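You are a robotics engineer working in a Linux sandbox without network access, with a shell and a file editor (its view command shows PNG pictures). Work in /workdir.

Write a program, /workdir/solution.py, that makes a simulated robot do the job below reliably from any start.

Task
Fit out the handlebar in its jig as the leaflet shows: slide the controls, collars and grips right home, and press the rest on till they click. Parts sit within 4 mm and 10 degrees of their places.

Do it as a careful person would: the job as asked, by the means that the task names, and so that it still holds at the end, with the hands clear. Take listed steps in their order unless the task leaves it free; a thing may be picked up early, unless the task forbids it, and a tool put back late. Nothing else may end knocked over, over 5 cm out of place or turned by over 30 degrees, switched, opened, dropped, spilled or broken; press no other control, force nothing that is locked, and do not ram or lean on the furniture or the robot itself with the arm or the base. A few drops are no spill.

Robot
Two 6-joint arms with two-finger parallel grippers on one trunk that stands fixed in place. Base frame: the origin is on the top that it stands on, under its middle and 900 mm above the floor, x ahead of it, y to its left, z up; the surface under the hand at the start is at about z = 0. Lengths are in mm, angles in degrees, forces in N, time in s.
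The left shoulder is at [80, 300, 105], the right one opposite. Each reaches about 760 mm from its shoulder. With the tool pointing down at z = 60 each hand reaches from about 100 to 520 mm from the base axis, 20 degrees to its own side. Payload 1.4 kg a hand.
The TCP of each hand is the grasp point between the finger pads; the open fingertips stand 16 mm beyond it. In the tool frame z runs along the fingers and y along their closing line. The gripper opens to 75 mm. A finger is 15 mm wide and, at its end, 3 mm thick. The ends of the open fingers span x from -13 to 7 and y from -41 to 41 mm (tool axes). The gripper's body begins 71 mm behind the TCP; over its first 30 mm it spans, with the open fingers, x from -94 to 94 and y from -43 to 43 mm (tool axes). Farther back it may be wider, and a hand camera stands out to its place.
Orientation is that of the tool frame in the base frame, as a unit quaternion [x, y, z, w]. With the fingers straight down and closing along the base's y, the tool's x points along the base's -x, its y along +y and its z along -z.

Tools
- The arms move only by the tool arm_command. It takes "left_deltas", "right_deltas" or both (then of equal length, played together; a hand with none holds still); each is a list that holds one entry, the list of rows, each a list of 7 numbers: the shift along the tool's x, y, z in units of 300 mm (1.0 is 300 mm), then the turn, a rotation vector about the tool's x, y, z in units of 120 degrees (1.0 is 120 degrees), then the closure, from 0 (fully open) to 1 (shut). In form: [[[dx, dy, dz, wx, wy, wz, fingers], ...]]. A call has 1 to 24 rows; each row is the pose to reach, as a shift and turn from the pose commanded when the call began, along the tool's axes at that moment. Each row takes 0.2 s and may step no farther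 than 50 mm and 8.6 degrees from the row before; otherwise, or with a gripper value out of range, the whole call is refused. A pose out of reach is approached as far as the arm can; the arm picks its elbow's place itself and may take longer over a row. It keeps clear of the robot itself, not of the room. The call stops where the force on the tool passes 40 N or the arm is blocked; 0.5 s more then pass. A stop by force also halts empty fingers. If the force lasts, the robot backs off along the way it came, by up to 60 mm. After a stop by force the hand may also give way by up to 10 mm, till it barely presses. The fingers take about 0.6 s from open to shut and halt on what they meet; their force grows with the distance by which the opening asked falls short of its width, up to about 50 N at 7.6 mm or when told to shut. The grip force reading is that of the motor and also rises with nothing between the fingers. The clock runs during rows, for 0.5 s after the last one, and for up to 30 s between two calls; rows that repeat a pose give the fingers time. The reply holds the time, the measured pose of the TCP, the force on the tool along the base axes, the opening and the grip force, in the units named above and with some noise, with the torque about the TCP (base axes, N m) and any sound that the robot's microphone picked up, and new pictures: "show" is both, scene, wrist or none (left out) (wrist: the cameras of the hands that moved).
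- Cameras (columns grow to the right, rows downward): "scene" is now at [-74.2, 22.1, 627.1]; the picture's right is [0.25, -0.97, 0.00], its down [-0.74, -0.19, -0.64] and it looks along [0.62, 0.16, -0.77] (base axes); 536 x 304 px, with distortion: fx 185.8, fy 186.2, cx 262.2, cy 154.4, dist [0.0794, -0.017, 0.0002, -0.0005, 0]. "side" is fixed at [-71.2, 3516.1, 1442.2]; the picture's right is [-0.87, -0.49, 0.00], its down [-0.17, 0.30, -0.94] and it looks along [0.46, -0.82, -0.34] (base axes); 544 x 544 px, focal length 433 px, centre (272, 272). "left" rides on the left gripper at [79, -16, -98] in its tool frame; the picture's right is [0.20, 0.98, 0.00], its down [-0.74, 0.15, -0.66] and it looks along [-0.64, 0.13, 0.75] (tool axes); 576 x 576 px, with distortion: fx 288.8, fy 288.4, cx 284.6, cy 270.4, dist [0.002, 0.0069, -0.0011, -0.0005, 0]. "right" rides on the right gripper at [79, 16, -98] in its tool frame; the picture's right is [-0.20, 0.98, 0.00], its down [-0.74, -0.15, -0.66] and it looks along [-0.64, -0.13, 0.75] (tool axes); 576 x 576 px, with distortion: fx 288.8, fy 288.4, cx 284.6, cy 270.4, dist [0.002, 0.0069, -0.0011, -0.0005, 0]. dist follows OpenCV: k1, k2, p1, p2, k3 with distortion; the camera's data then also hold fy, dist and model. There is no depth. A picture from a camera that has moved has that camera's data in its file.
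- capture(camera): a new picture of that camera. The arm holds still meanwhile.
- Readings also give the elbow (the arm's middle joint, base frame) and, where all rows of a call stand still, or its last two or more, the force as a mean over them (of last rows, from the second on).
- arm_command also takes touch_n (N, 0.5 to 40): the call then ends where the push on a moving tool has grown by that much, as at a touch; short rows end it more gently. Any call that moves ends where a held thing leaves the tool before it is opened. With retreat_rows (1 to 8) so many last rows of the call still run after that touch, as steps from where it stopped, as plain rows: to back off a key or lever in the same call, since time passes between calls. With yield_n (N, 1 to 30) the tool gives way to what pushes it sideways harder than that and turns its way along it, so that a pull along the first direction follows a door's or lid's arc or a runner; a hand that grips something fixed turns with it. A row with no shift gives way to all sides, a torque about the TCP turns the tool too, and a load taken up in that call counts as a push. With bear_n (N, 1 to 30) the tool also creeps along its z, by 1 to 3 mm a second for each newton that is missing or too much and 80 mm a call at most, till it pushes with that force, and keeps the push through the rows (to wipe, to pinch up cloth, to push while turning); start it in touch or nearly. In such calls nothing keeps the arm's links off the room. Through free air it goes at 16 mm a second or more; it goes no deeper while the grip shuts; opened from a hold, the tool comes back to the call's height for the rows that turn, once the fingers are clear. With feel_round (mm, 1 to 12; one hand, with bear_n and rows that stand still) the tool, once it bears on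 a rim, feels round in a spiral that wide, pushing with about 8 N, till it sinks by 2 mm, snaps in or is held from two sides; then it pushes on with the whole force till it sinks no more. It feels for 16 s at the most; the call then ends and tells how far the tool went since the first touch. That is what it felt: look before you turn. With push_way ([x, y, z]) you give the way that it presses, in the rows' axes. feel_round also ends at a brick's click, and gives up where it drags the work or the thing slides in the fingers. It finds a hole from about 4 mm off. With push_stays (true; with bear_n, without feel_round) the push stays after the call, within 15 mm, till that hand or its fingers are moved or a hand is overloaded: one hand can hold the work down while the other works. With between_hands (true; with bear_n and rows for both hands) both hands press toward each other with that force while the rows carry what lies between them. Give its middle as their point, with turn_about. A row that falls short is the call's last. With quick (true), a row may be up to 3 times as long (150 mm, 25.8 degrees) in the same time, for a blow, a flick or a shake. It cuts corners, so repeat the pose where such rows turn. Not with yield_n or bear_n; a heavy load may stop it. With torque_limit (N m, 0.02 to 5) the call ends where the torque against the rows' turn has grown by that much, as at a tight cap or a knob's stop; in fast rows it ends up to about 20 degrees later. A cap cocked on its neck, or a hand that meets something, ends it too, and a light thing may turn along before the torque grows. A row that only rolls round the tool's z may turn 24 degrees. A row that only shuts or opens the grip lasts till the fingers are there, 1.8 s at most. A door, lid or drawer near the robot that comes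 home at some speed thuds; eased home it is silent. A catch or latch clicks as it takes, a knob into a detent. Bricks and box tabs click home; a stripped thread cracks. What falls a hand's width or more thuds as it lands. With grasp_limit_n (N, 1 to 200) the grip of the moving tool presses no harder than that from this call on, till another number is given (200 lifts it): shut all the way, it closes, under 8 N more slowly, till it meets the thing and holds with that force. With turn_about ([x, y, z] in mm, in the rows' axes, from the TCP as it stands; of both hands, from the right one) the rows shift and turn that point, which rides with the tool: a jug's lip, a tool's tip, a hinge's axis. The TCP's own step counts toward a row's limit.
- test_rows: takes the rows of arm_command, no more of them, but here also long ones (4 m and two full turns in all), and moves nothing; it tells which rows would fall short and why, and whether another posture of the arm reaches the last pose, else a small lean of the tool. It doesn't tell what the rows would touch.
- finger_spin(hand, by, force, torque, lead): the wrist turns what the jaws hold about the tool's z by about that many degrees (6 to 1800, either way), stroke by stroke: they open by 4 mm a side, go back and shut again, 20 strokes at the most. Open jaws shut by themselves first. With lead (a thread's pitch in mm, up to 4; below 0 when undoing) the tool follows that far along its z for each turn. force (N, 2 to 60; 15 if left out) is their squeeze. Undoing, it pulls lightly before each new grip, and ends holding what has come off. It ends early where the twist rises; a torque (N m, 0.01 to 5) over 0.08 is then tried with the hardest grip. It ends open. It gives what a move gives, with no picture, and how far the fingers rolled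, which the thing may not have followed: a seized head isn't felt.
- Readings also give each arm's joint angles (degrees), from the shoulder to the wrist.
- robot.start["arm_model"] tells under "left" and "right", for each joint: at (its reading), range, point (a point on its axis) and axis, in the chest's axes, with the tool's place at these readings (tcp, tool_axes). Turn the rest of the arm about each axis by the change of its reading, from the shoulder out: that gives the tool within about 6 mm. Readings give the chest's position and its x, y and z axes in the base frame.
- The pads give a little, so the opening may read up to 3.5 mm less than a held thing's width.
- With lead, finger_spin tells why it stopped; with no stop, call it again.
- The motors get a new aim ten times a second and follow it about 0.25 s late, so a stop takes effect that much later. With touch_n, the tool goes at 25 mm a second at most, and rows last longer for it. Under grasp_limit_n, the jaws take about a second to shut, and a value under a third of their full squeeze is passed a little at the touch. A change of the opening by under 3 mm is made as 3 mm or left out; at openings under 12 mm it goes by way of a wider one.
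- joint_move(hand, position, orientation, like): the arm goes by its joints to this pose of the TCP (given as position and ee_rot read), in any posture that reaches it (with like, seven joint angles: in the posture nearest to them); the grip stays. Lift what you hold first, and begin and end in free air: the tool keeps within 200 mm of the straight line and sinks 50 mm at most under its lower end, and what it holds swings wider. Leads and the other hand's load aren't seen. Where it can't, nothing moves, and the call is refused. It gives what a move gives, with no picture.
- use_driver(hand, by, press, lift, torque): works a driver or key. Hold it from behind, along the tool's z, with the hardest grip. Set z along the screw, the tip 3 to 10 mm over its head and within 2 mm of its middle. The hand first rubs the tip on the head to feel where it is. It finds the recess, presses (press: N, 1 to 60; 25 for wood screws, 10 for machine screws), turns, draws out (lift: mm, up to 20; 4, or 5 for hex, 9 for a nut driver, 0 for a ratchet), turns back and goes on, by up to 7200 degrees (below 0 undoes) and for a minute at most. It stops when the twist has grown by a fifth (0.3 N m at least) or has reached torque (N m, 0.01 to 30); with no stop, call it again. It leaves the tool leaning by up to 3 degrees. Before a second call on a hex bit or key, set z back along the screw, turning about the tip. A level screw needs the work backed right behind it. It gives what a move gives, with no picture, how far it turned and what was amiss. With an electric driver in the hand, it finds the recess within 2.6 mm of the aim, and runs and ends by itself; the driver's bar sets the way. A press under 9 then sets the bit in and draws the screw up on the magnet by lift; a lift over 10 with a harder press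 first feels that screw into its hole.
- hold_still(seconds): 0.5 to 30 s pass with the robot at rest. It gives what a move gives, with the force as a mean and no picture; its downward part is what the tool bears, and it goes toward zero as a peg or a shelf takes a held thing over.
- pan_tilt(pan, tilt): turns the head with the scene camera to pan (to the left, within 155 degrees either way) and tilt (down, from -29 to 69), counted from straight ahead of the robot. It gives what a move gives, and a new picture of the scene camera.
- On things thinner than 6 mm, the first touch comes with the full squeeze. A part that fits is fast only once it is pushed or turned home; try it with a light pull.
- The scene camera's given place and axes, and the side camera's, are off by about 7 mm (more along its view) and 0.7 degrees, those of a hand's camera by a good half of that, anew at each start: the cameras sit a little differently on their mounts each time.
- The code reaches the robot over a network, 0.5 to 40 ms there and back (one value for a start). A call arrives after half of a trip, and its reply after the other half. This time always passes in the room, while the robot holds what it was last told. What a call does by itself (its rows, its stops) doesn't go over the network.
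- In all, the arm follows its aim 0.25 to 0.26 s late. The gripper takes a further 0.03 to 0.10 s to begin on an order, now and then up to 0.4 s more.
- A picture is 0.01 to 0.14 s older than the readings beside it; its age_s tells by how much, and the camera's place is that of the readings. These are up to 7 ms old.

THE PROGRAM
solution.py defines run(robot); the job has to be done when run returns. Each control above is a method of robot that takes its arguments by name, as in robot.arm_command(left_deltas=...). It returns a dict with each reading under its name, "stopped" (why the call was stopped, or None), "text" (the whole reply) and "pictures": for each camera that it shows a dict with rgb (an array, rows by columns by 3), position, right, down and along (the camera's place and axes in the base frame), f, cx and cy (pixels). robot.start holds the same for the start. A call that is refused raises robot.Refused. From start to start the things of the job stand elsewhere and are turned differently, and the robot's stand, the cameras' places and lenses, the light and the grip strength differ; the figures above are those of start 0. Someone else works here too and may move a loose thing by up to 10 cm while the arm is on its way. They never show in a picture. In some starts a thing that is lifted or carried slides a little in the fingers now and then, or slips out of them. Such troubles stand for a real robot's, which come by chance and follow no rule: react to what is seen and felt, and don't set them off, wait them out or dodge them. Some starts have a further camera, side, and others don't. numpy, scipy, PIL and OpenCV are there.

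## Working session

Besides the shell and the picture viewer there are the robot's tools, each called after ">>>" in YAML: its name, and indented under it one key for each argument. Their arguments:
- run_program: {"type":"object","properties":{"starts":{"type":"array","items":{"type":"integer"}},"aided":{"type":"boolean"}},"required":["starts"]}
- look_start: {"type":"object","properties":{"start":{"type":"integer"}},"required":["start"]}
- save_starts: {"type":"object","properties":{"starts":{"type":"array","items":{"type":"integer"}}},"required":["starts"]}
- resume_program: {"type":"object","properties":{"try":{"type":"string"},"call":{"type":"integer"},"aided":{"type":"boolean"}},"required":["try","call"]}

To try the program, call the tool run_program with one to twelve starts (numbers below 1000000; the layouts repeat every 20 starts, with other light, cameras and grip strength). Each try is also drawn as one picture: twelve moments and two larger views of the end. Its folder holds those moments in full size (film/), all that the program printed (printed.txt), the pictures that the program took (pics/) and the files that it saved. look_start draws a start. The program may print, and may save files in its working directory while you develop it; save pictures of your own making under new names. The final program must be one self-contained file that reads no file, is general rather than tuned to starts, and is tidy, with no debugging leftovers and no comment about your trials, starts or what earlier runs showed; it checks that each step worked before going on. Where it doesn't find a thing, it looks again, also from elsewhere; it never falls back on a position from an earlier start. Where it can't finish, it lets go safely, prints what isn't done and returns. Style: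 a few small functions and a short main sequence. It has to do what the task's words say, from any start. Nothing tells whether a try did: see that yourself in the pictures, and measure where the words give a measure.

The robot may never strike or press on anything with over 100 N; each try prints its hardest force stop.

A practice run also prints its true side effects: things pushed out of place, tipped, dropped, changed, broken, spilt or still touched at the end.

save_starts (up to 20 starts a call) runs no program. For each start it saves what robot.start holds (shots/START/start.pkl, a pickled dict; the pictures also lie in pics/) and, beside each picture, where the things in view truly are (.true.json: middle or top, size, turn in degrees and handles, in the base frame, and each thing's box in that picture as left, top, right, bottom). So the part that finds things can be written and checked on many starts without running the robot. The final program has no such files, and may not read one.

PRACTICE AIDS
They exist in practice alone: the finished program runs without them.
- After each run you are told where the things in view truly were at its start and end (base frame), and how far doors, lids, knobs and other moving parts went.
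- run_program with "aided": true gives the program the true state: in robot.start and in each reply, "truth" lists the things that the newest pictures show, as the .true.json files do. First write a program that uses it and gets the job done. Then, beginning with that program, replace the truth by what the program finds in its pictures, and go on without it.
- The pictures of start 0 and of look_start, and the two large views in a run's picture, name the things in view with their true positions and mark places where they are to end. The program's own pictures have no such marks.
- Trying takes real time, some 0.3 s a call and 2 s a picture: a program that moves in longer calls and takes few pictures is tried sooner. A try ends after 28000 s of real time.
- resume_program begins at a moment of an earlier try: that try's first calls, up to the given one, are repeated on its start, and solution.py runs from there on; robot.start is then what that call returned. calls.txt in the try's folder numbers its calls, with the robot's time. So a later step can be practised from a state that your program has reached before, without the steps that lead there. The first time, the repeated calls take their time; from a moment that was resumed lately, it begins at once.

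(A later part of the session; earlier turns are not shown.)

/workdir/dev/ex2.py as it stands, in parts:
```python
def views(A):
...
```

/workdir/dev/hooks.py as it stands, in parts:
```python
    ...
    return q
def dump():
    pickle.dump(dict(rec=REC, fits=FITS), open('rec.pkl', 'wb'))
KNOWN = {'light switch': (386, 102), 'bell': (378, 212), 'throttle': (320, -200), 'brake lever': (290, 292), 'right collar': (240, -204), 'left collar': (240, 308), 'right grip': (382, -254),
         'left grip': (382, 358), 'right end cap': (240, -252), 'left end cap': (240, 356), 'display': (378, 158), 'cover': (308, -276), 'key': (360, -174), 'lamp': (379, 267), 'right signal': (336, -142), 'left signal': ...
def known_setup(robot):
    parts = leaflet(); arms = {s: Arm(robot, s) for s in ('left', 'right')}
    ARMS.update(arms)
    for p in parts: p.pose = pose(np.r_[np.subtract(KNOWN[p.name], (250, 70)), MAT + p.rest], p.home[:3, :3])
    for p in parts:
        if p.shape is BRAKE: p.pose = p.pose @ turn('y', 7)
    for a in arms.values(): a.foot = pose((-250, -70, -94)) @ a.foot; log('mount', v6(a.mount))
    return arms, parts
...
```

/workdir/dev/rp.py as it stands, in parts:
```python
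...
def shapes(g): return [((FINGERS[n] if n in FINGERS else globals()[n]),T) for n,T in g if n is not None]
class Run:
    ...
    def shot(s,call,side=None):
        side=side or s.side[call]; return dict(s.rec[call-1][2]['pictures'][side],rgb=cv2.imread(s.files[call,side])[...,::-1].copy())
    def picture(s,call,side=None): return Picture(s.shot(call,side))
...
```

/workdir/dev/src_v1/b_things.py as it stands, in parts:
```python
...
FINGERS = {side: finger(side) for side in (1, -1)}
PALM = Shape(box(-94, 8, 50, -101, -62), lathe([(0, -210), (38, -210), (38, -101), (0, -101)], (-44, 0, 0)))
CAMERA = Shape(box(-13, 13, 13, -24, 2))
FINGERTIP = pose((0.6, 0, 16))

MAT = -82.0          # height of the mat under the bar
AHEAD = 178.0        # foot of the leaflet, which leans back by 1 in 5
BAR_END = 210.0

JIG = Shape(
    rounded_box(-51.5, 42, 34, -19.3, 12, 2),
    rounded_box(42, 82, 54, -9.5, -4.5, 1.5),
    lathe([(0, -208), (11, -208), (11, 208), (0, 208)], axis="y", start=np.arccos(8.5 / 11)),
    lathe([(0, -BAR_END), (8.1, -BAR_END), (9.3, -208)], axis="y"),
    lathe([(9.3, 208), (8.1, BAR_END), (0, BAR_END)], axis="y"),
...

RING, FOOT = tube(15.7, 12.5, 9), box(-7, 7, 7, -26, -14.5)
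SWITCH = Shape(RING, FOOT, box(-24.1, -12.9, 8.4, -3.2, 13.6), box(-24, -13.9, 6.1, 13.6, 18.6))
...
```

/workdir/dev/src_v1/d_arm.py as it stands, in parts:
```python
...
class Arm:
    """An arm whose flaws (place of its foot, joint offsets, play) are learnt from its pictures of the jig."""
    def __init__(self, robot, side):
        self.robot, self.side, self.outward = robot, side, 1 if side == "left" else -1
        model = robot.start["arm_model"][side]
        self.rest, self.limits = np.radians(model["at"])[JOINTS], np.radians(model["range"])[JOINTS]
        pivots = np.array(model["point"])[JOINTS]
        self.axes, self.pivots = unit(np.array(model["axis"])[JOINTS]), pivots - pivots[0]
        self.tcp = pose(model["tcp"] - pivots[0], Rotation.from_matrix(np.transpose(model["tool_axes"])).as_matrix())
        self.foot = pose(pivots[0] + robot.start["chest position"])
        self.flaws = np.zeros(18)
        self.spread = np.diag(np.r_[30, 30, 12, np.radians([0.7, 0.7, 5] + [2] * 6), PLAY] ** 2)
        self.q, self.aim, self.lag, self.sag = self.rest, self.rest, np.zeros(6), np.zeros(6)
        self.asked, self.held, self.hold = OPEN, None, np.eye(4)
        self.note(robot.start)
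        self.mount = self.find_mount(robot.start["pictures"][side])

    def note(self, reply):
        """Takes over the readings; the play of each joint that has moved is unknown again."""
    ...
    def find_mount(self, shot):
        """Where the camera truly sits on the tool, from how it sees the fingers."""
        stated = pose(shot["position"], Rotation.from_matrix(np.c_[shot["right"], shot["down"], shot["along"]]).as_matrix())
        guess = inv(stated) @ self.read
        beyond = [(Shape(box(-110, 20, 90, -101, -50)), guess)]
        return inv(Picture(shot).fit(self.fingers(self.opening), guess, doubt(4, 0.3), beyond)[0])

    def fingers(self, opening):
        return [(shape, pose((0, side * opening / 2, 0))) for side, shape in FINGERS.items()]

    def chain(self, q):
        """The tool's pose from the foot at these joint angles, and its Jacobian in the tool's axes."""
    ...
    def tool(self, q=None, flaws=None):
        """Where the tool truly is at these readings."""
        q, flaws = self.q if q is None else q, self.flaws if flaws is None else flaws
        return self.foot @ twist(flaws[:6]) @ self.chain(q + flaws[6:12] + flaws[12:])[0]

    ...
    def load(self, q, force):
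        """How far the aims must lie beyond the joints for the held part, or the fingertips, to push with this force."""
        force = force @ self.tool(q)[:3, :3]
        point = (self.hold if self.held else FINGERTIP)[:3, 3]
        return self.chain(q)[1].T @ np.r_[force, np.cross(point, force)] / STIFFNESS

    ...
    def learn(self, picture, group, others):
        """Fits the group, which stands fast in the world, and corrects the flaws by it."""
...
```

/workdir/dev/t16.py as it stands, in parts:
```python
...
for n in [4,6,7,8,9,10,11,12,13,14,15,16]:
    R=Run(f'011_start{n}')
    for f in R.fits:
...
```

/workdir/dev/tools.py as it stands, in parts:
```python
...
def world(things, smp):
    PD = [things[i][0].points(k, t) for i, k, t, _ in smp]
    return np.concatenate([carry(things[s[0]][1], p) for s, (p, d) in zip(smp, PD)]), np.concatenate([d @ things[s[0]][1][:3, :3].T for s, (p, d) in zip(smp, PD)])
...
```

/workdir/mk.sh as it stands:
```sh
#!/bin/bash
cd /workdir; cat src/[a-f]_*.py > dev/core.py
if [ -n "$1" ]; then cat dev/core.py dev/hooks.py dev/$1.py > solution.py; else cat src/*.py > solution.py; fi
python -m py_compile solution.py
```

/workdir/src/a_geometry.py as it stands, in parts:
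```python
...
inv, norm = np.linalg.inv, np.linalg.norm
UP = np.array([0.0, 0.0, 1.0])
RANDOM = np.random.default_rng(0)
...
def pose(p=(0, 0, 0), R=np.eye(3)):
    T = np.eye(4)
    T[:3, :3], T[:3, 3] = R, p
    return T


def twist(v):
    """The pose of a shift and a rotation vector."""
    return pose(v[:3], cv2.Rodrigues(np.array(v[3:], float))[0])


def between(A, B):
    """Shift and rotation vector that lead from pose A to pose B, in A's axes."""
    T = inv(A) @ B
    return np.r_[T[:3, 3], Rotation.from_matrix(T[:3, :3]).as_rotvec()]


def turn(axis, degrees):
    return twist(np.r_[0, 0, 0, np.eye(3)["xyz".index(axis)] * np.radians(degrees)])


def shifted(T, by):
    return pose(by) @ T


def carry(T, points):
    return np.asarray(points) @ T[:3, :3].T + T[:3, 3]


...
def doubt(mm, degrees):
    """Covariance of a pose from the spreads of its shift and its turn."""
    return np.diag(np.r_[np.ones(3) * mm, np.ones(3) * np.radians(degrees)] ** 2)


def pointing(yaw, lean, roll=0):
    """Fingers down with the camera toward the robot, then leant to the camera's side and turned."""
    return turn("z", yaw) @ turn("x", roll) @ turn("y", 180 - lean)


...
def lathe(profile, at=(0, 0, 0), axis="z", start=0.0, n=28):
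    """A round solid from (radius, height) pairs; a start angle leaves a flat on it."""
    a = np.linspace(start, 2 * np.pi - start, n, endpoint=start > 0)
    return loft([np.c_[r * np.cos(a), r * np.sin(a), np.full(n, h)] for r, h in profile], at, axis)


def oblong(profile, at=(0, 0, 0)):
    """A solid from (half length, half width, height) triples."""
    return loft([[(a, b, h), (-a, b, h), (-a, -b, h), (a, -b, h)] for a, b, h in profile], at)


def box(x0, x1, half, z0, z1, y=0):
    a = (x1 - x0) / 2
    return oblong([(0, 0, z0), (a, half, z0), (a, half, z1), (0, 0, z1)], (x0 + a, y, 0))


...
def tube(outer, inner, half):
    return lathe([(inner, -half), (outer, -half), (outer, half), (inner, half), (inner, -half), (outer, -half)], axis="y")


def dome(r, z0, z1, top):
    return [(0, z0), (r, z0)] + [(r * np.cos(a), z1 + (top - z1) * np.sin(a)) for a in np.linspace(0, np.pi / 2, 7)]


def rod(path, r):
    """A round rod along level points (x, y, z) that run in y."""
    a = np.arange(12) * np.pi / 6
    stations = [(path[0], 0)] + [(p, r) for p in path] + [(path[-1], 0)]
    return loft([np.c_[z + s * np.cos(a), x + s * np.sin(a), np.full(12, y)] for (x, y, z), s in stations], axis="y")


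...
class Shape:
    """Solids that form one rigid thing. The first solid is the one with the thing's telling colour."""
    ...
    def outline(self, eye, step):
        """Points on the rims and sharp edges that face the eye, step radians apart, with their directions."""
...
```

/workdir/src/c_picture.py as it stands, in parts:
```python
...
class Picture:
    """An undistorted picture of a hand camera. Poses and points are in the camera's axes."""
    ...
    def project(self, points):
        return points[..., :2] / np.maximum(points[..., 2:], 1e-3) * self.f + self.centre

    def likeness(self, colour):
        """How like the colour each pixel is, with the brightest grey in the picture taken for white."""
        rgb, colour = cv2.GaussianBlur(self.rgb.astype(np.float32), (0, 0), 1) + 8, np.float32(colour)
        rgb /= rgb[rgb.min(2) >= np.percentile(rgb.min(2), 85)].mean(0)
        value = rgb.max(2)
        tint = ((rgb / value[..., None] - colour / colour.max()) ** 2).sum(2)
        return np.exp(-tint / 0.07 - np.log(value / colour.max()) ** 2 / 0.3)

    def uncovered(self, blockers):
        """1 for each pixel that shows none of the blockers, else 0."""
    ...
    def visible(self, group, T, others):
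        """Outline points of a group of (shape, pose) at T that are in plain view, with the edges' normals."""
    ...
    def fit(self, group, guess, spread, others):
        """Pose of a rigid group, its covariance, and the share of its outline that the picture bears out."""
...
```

```bash
cd /workdir && cat > dev/t17.py <<'E'
import sys; sys.argv=['x']; exec(open('/workdir/dev/rp.py').read().split("if __name__")[0]); np.set_printoptions(precision=1)
R=Run('010_start1')
def scaled(sx,sz,ri=12.6):
    q,e,s=tube(16.3,ri,50); return Shape((q*[sx,1,sz],e*[sx,1,sz],s))
F={f['call']:f for f in R.fits if f['group'][0][0]=='GRIP'}
for ref,calls in ((392,(392,394,396,398,402,406)),(335,(335,339,344,350,354))):
  for sx,sz in ((1,1),(.94,1),(.89,1),(.89,1.05),(.89,1.1)):
    S=scaled(sx,sz); out=[]
    for c in calls:
        f=F[c]; G=F[ref]['guess']
        # keep the model's x along the closing line
        T,_,q=R.picture(c).fit([(S,np.eye(4))],G,doubt(2,3),shapes(f['others'])); out.append(f"{q:.2f} {between(G,T)[:3]}")
    print(sx,sz,*out)
E
python dev/t17.py; python dev/rp.py /tmp/a.png 1.5 3 010_start1:390:100,0,476,330 :396 :420
```

```text
1 1 0.61 [-1.5  0.5 -0.4] 0.46 [ 1.3 -5.3 -6.4] 0.49 [ 0.2 -5.5 -4.2] 0.51 [ 0.5 -5.8 -4.5] 0.49 [ 1.  -3.5 -6. ] 0.47 [ 0.3 -5.4 -4.2]
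0.94 1 0.74 [ 0.7 -1.6 -3.3] 0.64 [ 0.3 -1.8 -2.3] 0.67 [ 0.2 -1.4 -2.1] 0.65 [ 0.3 -1.6 -2.3] 0.69 [ 0.6 -1.7 -3.1] 0.77 [ 1.  -2.1 -4.1]
0.89 1 0.88 [-0.2  0.8  0.1] 0.80 [-0.1  0.7 -0.2] 0.84 [-0.   0.4 -0.4] 0.86 [ 0.   0.4 -0.4] 0.87 [-0.   0.4 -0.4] 0.87 [ 0.   0.4 -0.4]
0.89 1.05 0.78 [-0.   0.  -0.8] 0.76 [ 0.1 -0.3 -1.2] 0.75 [ 0.2 -0.6 -1.2] 0.73 [ 0.2 -0.6 -1.2] 0.71 [ 0.2 -0.5 -1.2] 0.74 [ 0.2 -0.5 -1.2]
0.89 1.1 0.72 [-0.   1.  -1.1] 0.65 [-0.4 -0.5  0. ] 0.69 [-0.5 -0.6  0.4] 0.69 [-0.5 -0.6  0.5] 0.64 [-0.2 -0.7 -0.1] 0.65 [-0.4 -0.6  0.2]
1 1 0.53 [-2.1 -6.3 -4.3] 0.49 [-2.  -6.1 -4.1] 0.45 [-1.9 -6.1 -4.1] 0.51 [ 0.1  0.1 -0. ] 0.53 [ 0.   0.  -0.1]
0.94 1 0.62 [-1.9 -2.4 -2.1] 0.61 [-2.1 -2.7 -2.4] 0.62 [-2.  -2.6 -2.3] 0.62 [-2.  -2.3 -2.3] 0.64 [-2.  -2.4 -2.3]
0.89 1 0.80 [-1.8 -0.8 -0.6] 0.78 [-1.8 -0.7 -0.6] 0.77 [-1.8 -0.7 -0.6] 0.83 [-1.8 -0.7 -0.6] 0.82 [-1.8 -0.7 -0.6]
0.89 1.05 0.63 [-1.9 -1.2 -1.3] 0.62 [-1.8 -1.2 -1.2] 0.67 [-1.9 -1.1 -1.4] 0.69 [-1.8 -1.  -1.4] 0.68 [-1.8 -1.3 -1.1]
0.89 1.1 0.64 [-1.9  0.5 -1.4] 0.65 [-1.9  0.5 -1.4] 0.63 [-1.9  0.5 -1.4] 0.63 [-1.9  0.5 -1.4] 0.63 [-1.9  0.5 -1.4]
```

View /tmp/a.png

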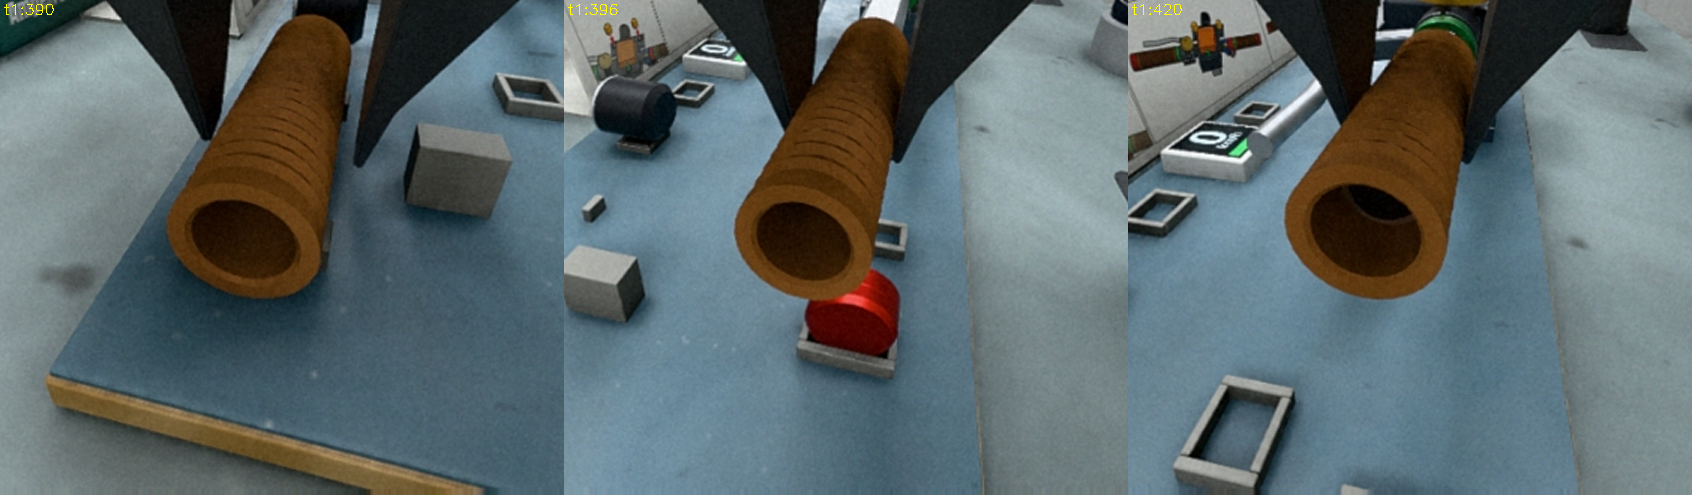

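```bash
cd /workdir && python - <<'E'
s=open('src/b_things.py').read()
head=s[:s.index('RING, FOOT =')]
head=head.replace('''AHEAD = 178.0 ''','''TABLE = -94.0        # height of the table that the mat's board and the robot stand on
AHEAD = 178.0 ''')
s=head+'''BAR_DOTS = np.array([(0, side * y, 8.5) for side in (1, -1) for y in range(65, 205, 27)])
JIG_COLOURS = [(BAR_DOTS, (1.05, 1.05, 1.1)),
               (np.r_[BAR_DOTS[::2] + (24, 0, 0), BAR_DOTS[1::2] - (24, 0, 8)], (0.53, 0.67, 0.75)),
               (np.array([(x, y, 12) for x in (-45, -20, 5, 30) for y in (-28, 28)]), (0.56, 0.59, 0.64))]


def rubber(width):
    """A grip that the fingers have squashed to this width."""
    quads, edges, sides = tube(16.3, 12.6, 50)
    scale = (np.clip(width / 32.4, 0.7, 1), 1, 1)
    return Shape((quads * scale, edges * scale, sides))


RING, FOOT = tube(15.7, 12.5, 9), box(-7, 7, 7, -26, -14.5)
SWITCH = Shape(RING, FOOT, box(-24.1, -12.9, 8.4, -3.2, 13.6), box(-24, -13.9, 6.1, 13.6, 18.6))
BELL = Shape(lathe(dome(18.6, 18.4, 23.9, 34.5)), RING, FOOT, box(-26.8, -10, 3.9, 11.8, 14.6))
THROTTLE = Shape(RING, FOOT, box(-35.7, -14.5, 7.9, -8.8, -3.8))
BRAKE = Shape(rod([(36.3, 2.6, 1.6), (45.2, 31.4, 1.6), (40.1, 69.2, 1.6), (42.1, 104, 1.6)], 4.1),
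              RING, FOOT, box(14.5, 41.9, 7, -5.9, 4.6))
COLLAR = Shape(tube(15.7, 12.3, 5))
GRIP = rubber(32.4)
CAP = Shape(lathe([(0, 0), (12.5, 0), (12.5, -7), (15.7, -7), (15.7, 5.1), (13.8, 7), (0, 7)], axis="y"))
DISPLAY = Shape(box(-19.7, -13.5, 15.3, 13, 13.8), box(-24.8, 24.8, 19.9, 0, 13.7), box(-21.7, 21.7, 16.8, 13, 13.75))
COVER = Shape(oblong([(29, 24, 14.5), (29, 24, 0), (31.9, 26.9, 0), (31.9, 26.9, 16.5), (23, 18.1, 16.5),
                      (23, 18.1, 14.5), (29, 24, 14.5), (29, 24, 0)]))
KEY = Shape(lathe([(0, 0), (6.9, 0), (6.9, 13.4), (5.5, 14.8), (0, 14.8)]))
LAMP = Shape(lathe([(0, -16), (11.8, -16), (15.8, -12), (15.8, 14.9), (11.8, 16), (0, 16)], axis="x"),
             box(-7, 7, 7, -23, -14))
SIGNAL = Shape(lathe(dome(9.7, 5.5, 16.9, 23.1)), lathe([(0, 0), (7, 0), (7, 5.5)]))


class Part:
    """A part with its colour, its place, how it lies on the mat, and its holds: tool poses in its frame, with widths."""

    def __init__(self, name, shape, colour, home, lying, holds):
        self.name, self.shape, self.colour, self.home, self.lying, self.holds = name, shape, colour, home, lying, holds
        self.on_bar = norm(home[[0, 2], 3]) < 1
        self.way = np.array([0, -np.sign(home[1, 3]), 0]) if self.on_bar else -UP
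        self.entry = BAR_END - abs(home[1, 3]) - shape.skin[:, 1].min() if self.on_bar else 5.2
        self.soft, self.round = shape is GRIP, shape in (KEY, SIGNAL)
        self.pose, self.fitted = None, False


def holds(tip, width, yaws, leans, roll=0):
    return [(pose(tip) @ pointing(yaw, lean, roll) @ inv(FINGERTIP), width) for lean in leans for yaw in yaws]


def leaflet():
    """The parts in the leaflet's order."""
    def raised(height):
        return pose((0, 0, height))

    def pair(name, shape, colour, y, hold):
        return [Part(f"{side} {name}", shape, colour, turn("z", yaw) @ pose((0, y, 0)), raised(16), hold)
                for side, yaw in (("right", 180), ("left", 0))]
    leans, round_about = (10, 20, 0, 30), range(0, 360, 30)
    return [
        Part("light switch", SWITCH, (0.17, 0.36, 0.58), pose((0, -65, 0)), raised(26),
             holds((-4.2, 0, -6), 39.8, [90], [20, 25, 30], 2)),
        Part("bell", BELL, (0.72, 0.61, 0.3), pose((0, 65, 0)), raised(26), holds((0, 0, 19), 37.2, [-90], [15])),
        Part("throttle", THROTTLE, (0.68, 0.14, 0.09), pose((0, -83, 0)), raised(26), holds((-10, 0, -12), 51.4, [90], [38])),
        Part("brake lever", BRAKE, (0.97, 0.97, 1.0), pose((0, 83, 0)), raised(26) @ turn("y", 7),
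             holds((13.1, -1, -4), 57.6, [-90], [38, 34])),
        *pair("collar", COLLAR, (0.14, 0.48, 0.29), 97, holds((0, 2, -3.5), 31.4, [-90], [30, 20, 10])),
        *pair("grip", GRIP, (0.62, 0.39, 0.21), 152, holds((0, 0, -7), 32.6, [-90], [20])),
        *pair("end cap", CAP, (0.54, 0.13, 0.08), BAR_END, holds((0, 1, -3.5), 31.4, [-90], [30, 20, 10])),
        Part("display", DISPLAY, (0.48, 0.91, 0.63), pose((6, 0, 12)), raised(0),
             holds((0, 0, 8), 49.6, [-90, 90], leans) + holds((0, 0, 8), 39.8, [0, 180], leans)),
        Part("cover", COVER, (0.99, 0.62, 0.43), pose((6, 0, 12)), raised(0),
             holds((0, 0, 7), 53.8, [0, 180], leans) + holds((0, 0, 7), 63.8, [-90, 90], leans)),
        Part("key", KEY, (0.31, 0.62, 0.45), pose((-40, 0, 12)), raised(0), holds((0, 0, 8.5), 13.8, round_about, leans)),
        Part("lamp", LAMP, (0.16, 0.17, 0.18), pose((67, 0, 18.5)), raised(23),
             holds((0, 0, -5), 32, [-90, 90], leans) + holds((0, 0, -6), 31.6, [0, 180], leans)),
        *[Part(f"{side} signal", SIGNAL, (0.92, 0.74, 0.37), pose((66.8, y, -4.5)), raised(0),
               holds((0, 0, 9.5), 19.4, round_about, leans)) for side, y in (("right", -42), ("left", 42))]]
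'''
open('src/b_things.py','w').write(s)
E
cat > src/e_looking.py <<'E'


# ---------------------------------------------------------------- looking

FIELD = np.dstack(np.mgrid[-170:170:4, -440:440:4])      # where things are looked for


def scenery(parts, but=None):
    return [(JIG, np.eye(4))] + [(part.shape, part.pose) for part in parts if part.pose is not None and part is not but]


class View(Picture):
    """A new picture of an arm's camera, with the camera's pose in the world."""

    def __init__(self, arm):
        super().__init__(play({arm: [arm.aim]}, wait=1, show="wrist")["pictures"][arm.side])
        self.camera = arm.tool() @ arm.mount
        self.hand = [(shape, inv(arm.mount) @ T) for shape, T in hand(arm.opening)]

    def blockers(self, things):
        return self.hand + [(shape, inv(self.camera) @ T) for shape, T in things]

    def shown(self, shape, T, things):
        """How much of the outline of a shape at T is in plain view."""
        return len(self.visible([(shape, np.eye(4))], inv(self.camera) @ T, self.blockers(things))[0])

    def measure(self, shape, guess, spread, things):
        """The pose of a shape near the guess, and how well the picture bears it out."""
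        T, _, quality = self.fit([(shape, np.eye(4))], inv(self.camera) @ guess, spread, self.blockers(things))
        return self.camera @ T, quality


def spot(views, colours, lying, yaws, things, count):
    """Scores and poses at which a thing's coloured points fall best on their colours; yaws are in order of likelihood."""
    masks = [view.uncovered(view.blockers(things)) for view in views]
    votes = np.zeros((len(yaws), *FIELD.shape[:2], 2), np.float32)
    for points, colour in colours:
        maps = [np.dstack([view.likeness(colour) * mask, mask]) for view, mask in zip(views, masks)]
        for point in carry(lying, points):
            level, plane = np.dstack([FIELD, np.full(FIELD.shape[:2], point[2])]), 0
            for view, values in zip(views, maps):
                seen = carry(inv(view.camera), level).astype(np.float32)
                weight = (seen[..., 2:] > 30) / (1 + (seen[..., 2:] / 300) ** 4) / len(points)
                plane = plane + weight * cv2.remap(values, view.project(seen).astype(np.float32), None, cv2.INTER_LINEAR)
            for layer, yaw in zip(votes, yaws):
                layer += np.roll(plane, -np.int32(np.round(carry(turn("z", yaw), point)[:2] / 4)), (0, 1))
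    apart = abs((yaws[:, None] - yaws + 180) % 360 - 180)
    score, found = votes[..., 0] / (votes[..., 1] + 0.4) * (1 - apart[0] / 900)[:, None, None], []
    for _ in range(count):
        k, i, j = np.unravel_index(score.argmax(), score.shape)
        found.append((score[k, i, j], pose((*FIELD[i, j], 0)) @ turn("z", yaws[k]) @ lying))
        score[apart[k] <= 30, max(i - 4, 0):i + 5, max(j - 4, 0):j + 5] = 0
    return found


def find_jig(arm, view):
    """Moves the world's origin to the jig, if the picture shows it."""
    yaws = np.array(sorted(range(-40, 41, 4), key=abs))
    fits = [view.measure(JIG, T, doubt(10, 3), []) for _, T in spot([view], JIG_COLOURS, np.eye(4), yaws, [], 4)]
    T, quality = max(fits, key=lambda fit: fit[1])
    if quality > 0.55 and view.shown(JIG, T, []) > 300:
        origin = pose((*T[:2, 3], 0)) @ turn("z", heading(T))
        arm.foot, arm.located = inv(origin) @ arm.foot, True


def find(part, views, parts):
    """Looks for the part on the mat, by its colour and then by its outline. Returns whether it is there."""
    things, dots, best = scenery(parts, part), part.shape.coloured, 0
    yaws = heading(part.home) + np.array(sorted(range(-180, 180, 15), key=abs))
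    colours = [(dots[RANDOM.choice(len(dots), 24)], part.colour)]
    part.pose = None
    for score, guess in spot(views, colours, shifted(part.lying, UP * MAT), yaws, things, 8):
        nearest = sorted(views, key=lambda view: -view.shown(part.shape, guess, things))[:3]
        fits = [view.measure(part.shape, guess, doubt((5, 5, 1), (0.5, 0.5, 10)), things) for view in nearest]
        weights = np.array([quality ** 4 + 1e-6 for _, quality in fits])
        quality = np.average([quality for _, quality in fits], weights=weights)
        merit = score * quality * (1 - 0.3 * (part.on_bar and guess[1, 3] * part.way[1] > 60))
        if score > 0.2 and quality > 0.5 and merit > best:
            part.pose = guess @ twist(np.average([between(guess, T) for T, _ in fits], 0, weights))
            best = merit
    return part.pose is not None
E
python - <<'E'
s=open('/workdir/src/a_geometry.py').read()
s=s.replace('''def shifted(T, by):''','''def heading(T):
    return np.degrees(np.arctan2(T[1, 0], T[0, 0]))


def shifted(T, by):''')
open('/workdir/src/a_geometry.py','w').write(s)
s=open('/workdir/src/b_things.py').read()
s=s.replace('''FINGERTIP = pose((0.6, 0, 16))
''','''FINGERTIP = pose((0.6, 0, 16))


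def fingers(opening):
    return [(shape, pose((0, side * opening / 2, 0))) for side, shape in FINGERS.items()]


def hand(opening):
    return fingers(opening) + [(PALM, np.eye(4))]

''')
open('/workdir/src/b_things.py','w').write(s)
s=open('/workdir/src/d_arm.py').read()
s=s.replace('''    def fingers(self, opening):
        return [(shape, pose((0, side * opening / 2, 0))) for side, shape in FINGERS.items()]

''','').replace('self.fingers(self.opening)','fingers(self.opening)')
s=s.replace('''self.foot = pose(pivots[0] + robot.start["chest position"])''','''self.foot, self.located = pose(pivots[0] + robot.start["chest position"] + (-280, 0, TABLE)), False''')
open('/workdir/src/d_arm.py','w').write(s)
E
cat > dev/t18.py <<'E'
# offline test of the finder on recorded surveys
import sys,time,pickle; args=sys.argv[1:]; sys.argv=['x']; exec(open('/workdir/dev/rp.py').read().split("if __name__")[0]); np.set_printoptions(precision=1)
exec([l for l in open('dev/hooks.py').read().split('def known_setup')[0].split('def dump')[1].split('\n',2)[2:]][0])
ORDER=eval(args[0])
for n in map(int,args[1:]):
    t0=time.time(); R=Run(f'011_start{n}')
    class robot: start=pickle.load(open(f'shots/{n}/start.pkl','rb'))
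    parts=leaflet(); views=[]; out=[]
    for side,base in (('left',0),('right',10)):
        arm=Arm(robot,side)
        for c in ORDER:
            def play(*a,**k):
                arm.note(R.rec[base+c-1][2]); return dict(pictures={side:R.shot(base+c)})
            v=View(arm)
            if not arm.located: find_jig(arm,v); out.append(f'{side} {arm.located} {arm.foot[:3,3]} {heading(arm.foot):.0f}')
            if arm.located:
                q=arm.learn(v,scenery([]),v.hand); v.camera=arm.tool()@arm.mount; views.append(v); out.append('%.2f'%q)
    print(n,*out)
    res=[]
    for p in parts:
        if not find(p,views,parts): res.append(f'{p.name} MISSING'); continue
        e=min((p.pose[:2,3]-np.subtract(v,(250,70)) for k,v in KNOWN.items() if k==p.name or 'signal' in k and 'signal' in p.name),key=norm)
        dy=(heading(p.pose)-heading(p.home)+180)%360-180
        res.append(f'{p.name.split()[-1][:4]} {norm(e):.0f}'+(f'/{dy:.0f}' if abs(dy)>4 and not p.round else '')+('!!!' if norm(e)>8 else ''))
    print('    ',*res,'t %.0f'%(time.time()-t0))
E
./mk.sh e4; python dev/t18.py "(6,8,4,2)" 4 6 7 8 9 10 > /tmp/o1 2>&1 & python dev/t18.py "(6,8,4,2)" 11 12 13 14 15 16 > /tmp/o2 2>&1; wait; cat /tmp/o1 /tmp/o2
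```

```text
Traceback (most recent call last):
  File "/workdir/dev/t18.py", line 14, in <module>
    v=View(arm)
  File "<string>", line 591, in __init__
TypeError: hand() missing 1 required positional argument: 'opening'
Traceback (most recent call last):
  File "/workdir/dev/t18.py", line 14, in <module>
    v=View(arm)
  File "<string>", line 591, in __init__
TypeError: hand() missing 1 required positional argument: 'opening'
```

```bash
cd /workdir && echo > src/f_job.py && ./mk.sh e4; export OMP_NUM_THREADS=1 OPENBLAS_NUM_THREADS=1; python dev/t18.py "(6,8,4,2)" 4 6 7 8 9 10 > /tmp/o1 2>&1 & python dev/t18.py "(6,8,4,2)" 11 12 13 14 15 16 > /tmp/o2 2>&1; wait; cat /tmp/o1 /tmp/o2
```

```text
4 left True [-205.4  208.8  -30. ] 2 0.74 0.81 0.76 0.88 right True [-174.8 -399.6  -30. ] 1 0.65 0.73 0.80 0.62
     swit 1/10 bell 0 thro 3 brake lever MISSING coll 1 coll 0 grip 3 grip 0 cap 2 cap 0 disp 1 cove 4 key 2 lamp 1 sign 2 sign 3 t 25
6 left True [-191.8  240.3  -30. ] 1 0.73 0.80 0.77 0.92 right True [-195.2 -359.5  -30. ] 1 0.69 0.62 0.76 0.57
     swit 1 bell 0 thro 1 brake lever MISSING coll 1 coll 1 grip 2 grip 1 cap 1 cap 1 disp 1 cove 1 key 1 lamp 0 sign 1 sign 1 t 25
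7 left True [-179.   239.5  -29.9] -2 0.74 0.80 0.76 0.86 right True [-169.6 -387.9  -29.9] 4 0.72 0.64 0.77 0.72
     swit 2 bell 0 thro 2 brake lever MISSING coll 1 coll 1 grip 1 grip 0 cap 1 cap 1 disp 1 cove 1 key 1 lamp 2 sign 1 sign 2 t 25
8 left True [-204.   210.3  -29.9] 2 0.77 0.84 0.78 0.92 right True [-181.2 -385.4  -29.9] -0 0.72 0.65 0.80 0.82
     swit 1 bell 1 thro 0 brake lever MISSING coll 0 coll 1 grip 2 grip 1 cap 0 cap 2 disp 1 cove 1 key 1 lamp 2 sign 1 sign 1 t 24
9 left True [-188.8  235.1  -29.7] 1 0.74 0.78 0.72 0.75 right True [-188.4 -384.1  -29.7] -2 0.72 0.66 0.79 0.61
     swit 1 bell 0 thro 1 brake lever MISSING coll 1 coll 1 grip 2 grip 1 cap 0 cap 1 disp 2 cove 1 key 1 lamp 2 sign 1 sign 1 t 24
10 left True [-192.3  237.1  -29.9] 2 0.71 0.79 0.77 0.76 right True [-193.4 -394.9  -29.9] -1 0.67 0.59 0.82 0.56
     swit 5 bell 1 thro 1 brake lever MISSING coll 1 coll 0 grip 1 grip 2 cap 1 cap 0 disp 2 cove 0 key 0 lamp 2 sign 1 sign 0 t 23
11 left True [-190.1  230.8  -30. ] 0 0.76 0.81 0.76 0.92 right True [-197.8 -376.2  -30. ] -2 0.76 0.67 0.82 0.89
     swit 2 bell 0 thro 0 brake lever MISSING coll 0 coll 1/179 grip 1 grip 1 cap 1 cap 1 disp 1 cove 1 key 1 lamp 2 sign 0 sign 1 t 25
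12 left True [-192.   212.4  -29.9] 0 0.71 0.78 0.74 0.82 right True [-198.  -377.7  -29.9] -0 0.66 0.68 0.79 0.76
     swit 3 bell 1 thro 1 brake lever MISSING coll 1 coll 1 grip 1 grip 1 cap 1 cap 1 disp 1 cove 1 key 1 lamp 1 sign 1 sign 2 t 24
13 left True [-188.9  214.9  -29.9] -1 0.75 0.82 0.72 0.74 right True [-165.7 -383.4  -29.9] 5 0.75 0.66 0.77 0.64
     swit 2 bell 1 thro 2 brake lever MISSING coll 1 coll 0 grip 3 grip 0 cap 1 cap 2 disp 2 cove 2 key 2 lamp 2/-178 sign 1 sign 3 t 24
14 left True [-198.1  222.5  -29.9] 2 0.69 0.73 0.68 0.75 right True [-189.2 -373.6  -29.9] 1 0.76 0.62 0.81 0.87
     swit 3/4 bell 1 thro 1 brake lever MISSING coll 1 coll 2 grip 3 grip 1 cap 1 cap 2 disp 2 cove 1 key 2 lamp 2 sign 2 sign 2 t 24
15 left True [-193.6  212.8  -29.8] 0 0.78 0.82 0.76 0.92 right True [-203.3 -355.9  -29.8] -2 0.66 0.70 0.74 0.74
     swit 0/-16 bell 1 thro 1 brake lever MISSING coll 1 coll 3/4 grip 1 grip 1/-179 cap 1 cap 1 disp 1 cove 0 key 1 lamp 2 sign 0 sign 0 t 24
16 left True [-178.1  223.2  -30. ] -3 0.77 0.82 0.79 0.89 right True [-195. -362.  -30.] 1 0.79 0.68 0.80 0.92
     swit 1 bell 1 thro 1 brake lever MISSING coll 0 coll 1 grip 1 grip 2 cap 1 cap 0 disp 2 cove 0 key 0 lamp 1 sign 0 sign 1 t 24
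```

```bash
cd /workdir
export OMP_NUM_THREADS=1 OPENBLAS_NUM_THREADS=1
cat > dev/t19.py <<'E'
src=open('/workdir/dev/t18.py').read().split("    res=[]")[0]
exec(src+'''
    for p in parts:
        if p.shape is not BRAKE: p.pose = pose(np.r_[np.subtract(KNOWN[p.name], (250, 70)), MAT], p.home[:3, :3])@p.lying
    part=parts[3]; things=scenery(parts,part); dots=part.shape.coloured
    yaws = heading(part.home) + np.array(sorted(range(-180, 180, 15), key=abs))
    for sc,T in spot(views,[(dots[RANDOM.choice(len(dots), 24)], part.colour)],shifted(part.lying, UP * MAT),yaws,things,8): print('%.2f'%sc,T[:3,3],round(heading(T)))
    T=pose((40,222,MAT))@part.lying
    for v in views:
        uv=v.project(carry(inv(v.camera)@T,dots)).astype(np.float32)[None]
        print(v.shown(BRAKE,T,things),'%.2f'%cv2.remap(v.likeness(part.colour),uv,None,1).mean(),'%.2f'%v.measure(BRAKE,T,doubt((5,5,1),(.5,.5,10)),things)[1],end=' | ')
''')
E
python dev/t19.py "(6,8,4,2)" 4 9
```

```text
4 left True [-205.4  208.8  -30. ] 2 0.74 0.81 0.76 0.88 right True [-174.8 -399.6  -30. ] 1 0.65 0.73 0.80 0.62
0.72 [ 122. -120.  -56.] 0
0.71 [ 122. -288.  -56.] 0
0.71 [ 122. -148.  -56.] 0
0.71 [ 118. -356.  -56.] 0
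0.71 [-22. 388. -56.] 45
0.71 [ 118. -324.  -56.] 0
0.71 [-126.   36.  -56.] 0
0.70 [ 122. -100.  -56.] 0
0 0.00 0.00 | 78 0.12 0.55 | 74 0.50 0.54 | 129 0.46 0.64 | 44 0.45 0.42 | 2 0.30 0.00 | 0 0.00 0.00 | 0 0.00 0.00 | 9 left True [-188.9  235.   -29.7] 1 0.73 0.78 0.72 0.75 right True [-189.  -383.7  -29.7] -2 0.70 0.63 0.77 0.59
0.74 [ 118. -340.  -56.] 0
0.74 [ 118. -360.  -56.] 0
0.73 [ 118. -320.  -56.] 0
0.73 [ 122. -108.  -56.] 0
0.73 [ 118. -300.  -56.] 0
0.72 [-74. 388. -56.] 0
0.72 [ 118. -380.  -56.] 0
0.72 [ 122. -128.  -56.] 0
0 0.00 0.00 | 84 0.11 0.53 | 77 0.43 0.55 | 107 0.45 0.47 | 35 0.31 0.56 | 2 0.28 0.00 | 0 0.00 0.00 | 0 0.00 0.00 | 
```

```bash
cd /workdir && python dev/rp.py /tmp/a.png 1.6 3 -f 010_start1:185:100,0,520,380 :193 :198 :204 :223 :229
```

```text
(no output)
```

View /tmp/a.png

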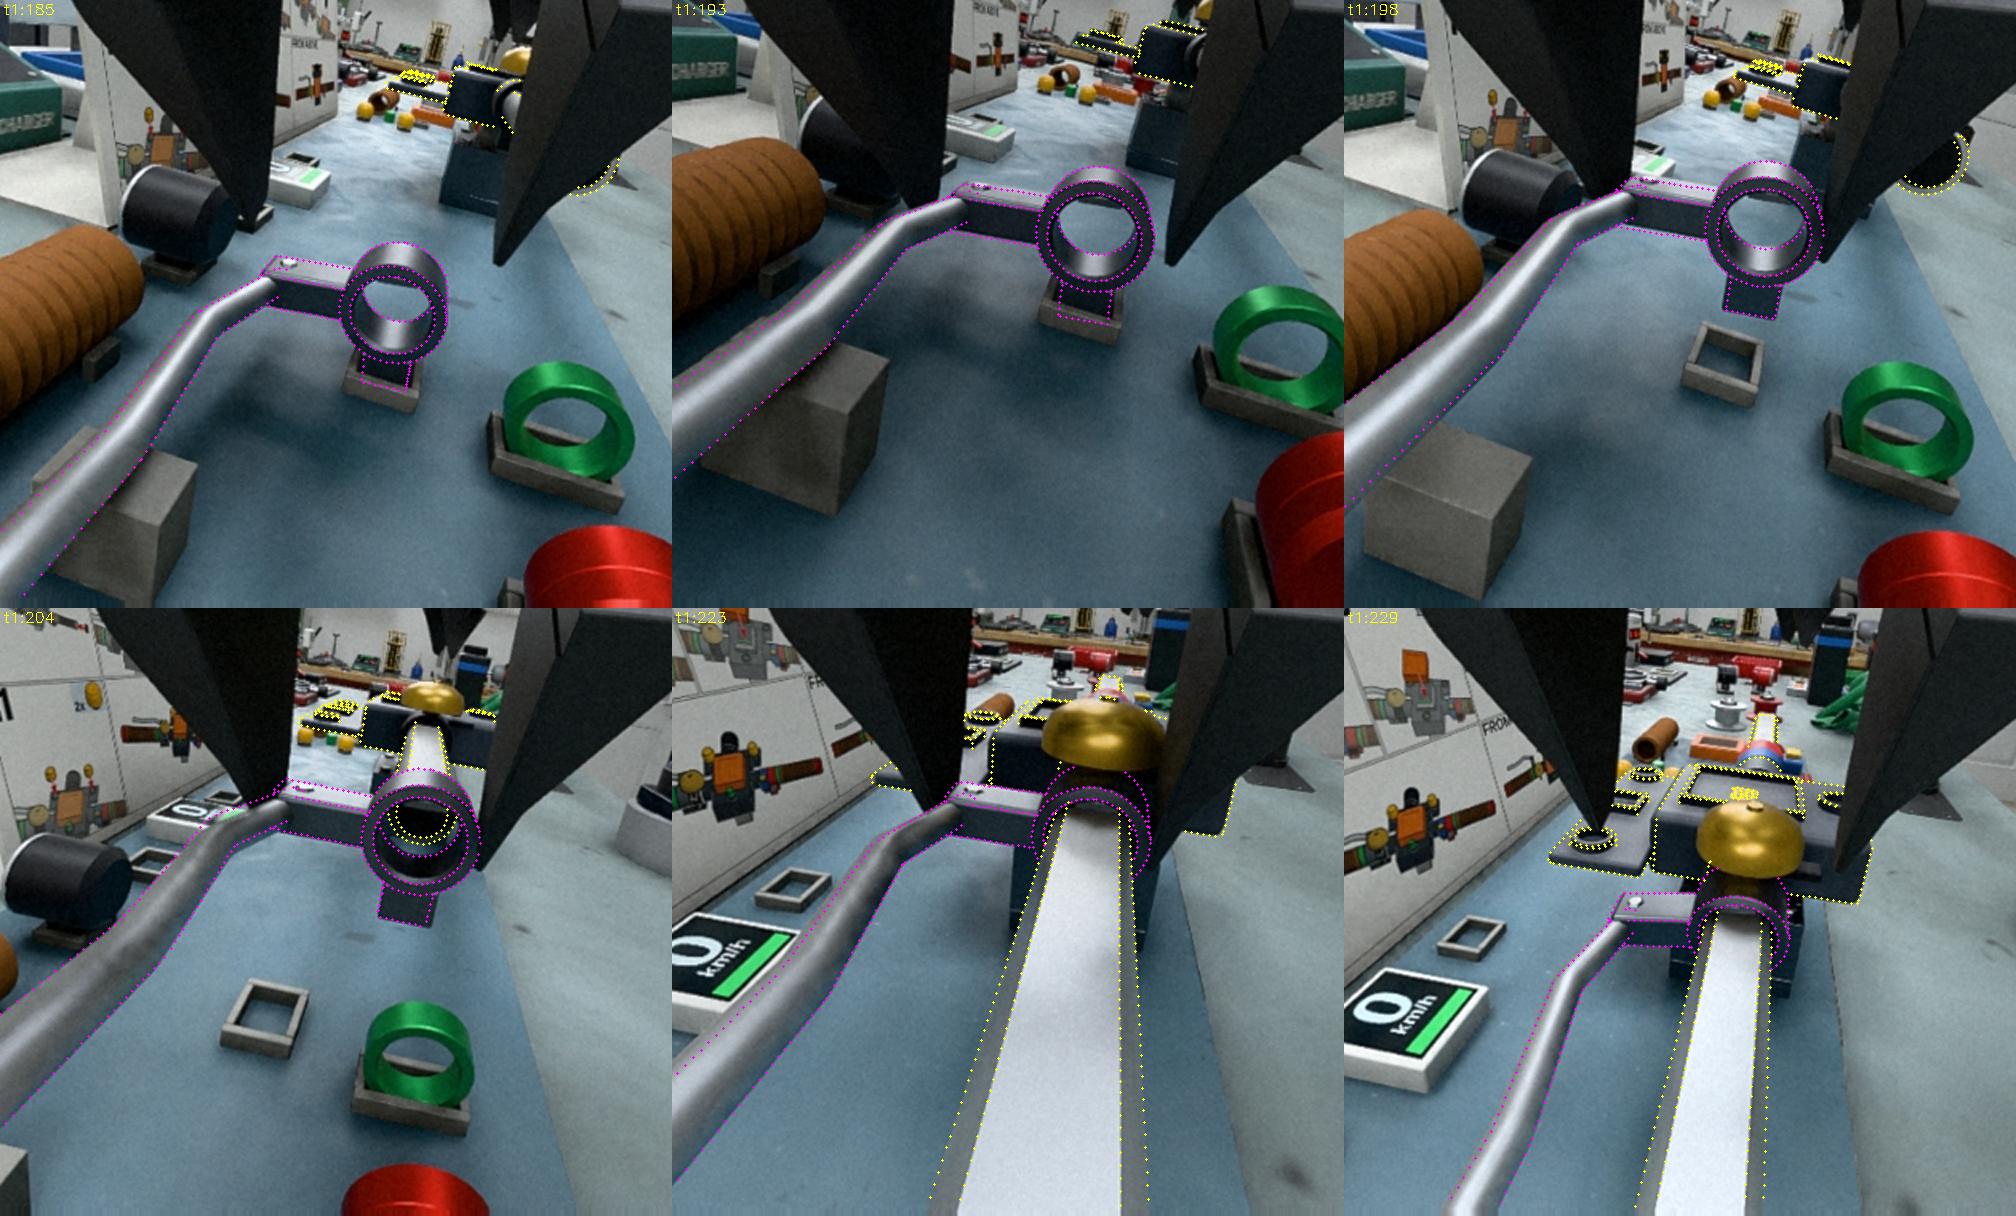

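```bash
cd /workdir && export OMP_NUM_THREADS=1 OPENBLAS_NUM_THREADS=1; cat > dev/t20.py <<'E'
# refine the brake's dimensions on close-ups
import sys; sys.argv=['x']; exec(open('/workdir/dev/rp.py').read().split("if __name__")[0]); np.set_printoptions(precision=2)
from scipy.optimize import least_squares
def make(p):
    return Shape(rod([(p[0],p[1],p[8]),(p[2],p[3],p[8]),(p[4],p[5],p[9]),(p[6],p[7],p[9])],p[10]),RING,box(14.5,p[11],p[12],p[13],p[14]),box(-p[15],p[15],p[15],p[16],-14.5))
p=np.array([36.3,2.6,45.2,31.4,40.1,69.2,42.1,104,1.6,1.6,4.1,41.9,7,-5.9,4.6,7,-26])
R=Run('010_start1'); D=[]
for f in R.fits:
    if f['group'][0][0]=='BRAKE' and f['call'] in (185,187,191,198,202,204,207,209,214,223,227,229): D.append([R.picture(f['call']),f['out'][0],shapes(f['others'])])
for n in (4,6,8,11,15,16):
    R=Run(f'011_start{n}')
    for f in R.fits:
        if f['call'] in (2,10): D.append([R.picture(f['call']),f['out'][0]@pose((40,222,MAT+26))@turn('y',7),[o for o in shapes(f['others']) if o[0] is not BRAKE]+[(JIG,f['out'][0])]])
def score(p,upd=False):
    S=make(p); qs=[]
    for d in D:
        T,_,q=d[0].fit([(S,np.eye(4))],d[1],doubt(3,3) if upd else doubt(.6,.6),d[2]); qs.append(q)
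        if upd: d[1]=T
    return np.array(qs)
Picture.search0=Picture.search
print(score(p,True)); Picture.search=lambda s,points,normals,T,spread:T
best=score(p).mean(); print(best)
for step in (1.0,0.5,0.3):
    for i in range(len(p)):
        for sg in (1,-1):
            moved=False
            for _ in range(4):
                t=p.copy(); t[i]+=sg*step*(2 if i in (1,3,5,7) else 0.5 if i==10 else 1); v=score(t).mean()
                if v>best+0.002: best,p,moved=v,t,True
                else: break
            if moved: break
    print(p,best); score(p,True); best=score(p).mean()
print(score(p))
E
timeout 550 python dev/t20.py
```

```text
[0.69 0.62 0.57 0.58 0.68 0.71 0.69 0.72 0.67 0.67 0.71 0.66 0.73 0.74 0.61 0.74 0.75 0.78 0.75 0.75 0.71 0.77 0.76 0.76]
0.693954521286421
[ 37.3   4.6  45.2  31.4  40.1  71.2  42.1 104.    1.6   1.6   4.6  41.9   7.   -5.9   4.6   7.  -26. ] 0.7301785545064524
[ 37.3   4.6  45.2  31.4  40.1  71.2  42.1 104.    1.6   1.6   4.6  41.9   7.5  -5.4   4.6   7.5 -25.5] 0.7681138696953173
[ 37.3   4.6  45.2  31.4  40.1  71.2  42.1 104.    1.6   1.6   4.6  41.9   7.5  -5.4   4.6   7.5 -25.5] 0.7780350585412673
[0.78 0.74 0.7  0.74 0.77 0.77 0.73 0.73 0.78 0.69 0.84 0.76 0.77 0.77 0.74 0.79 0.77 0.84 0.86 0.79 0.85 0.77 0.81 0.8 ]
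```

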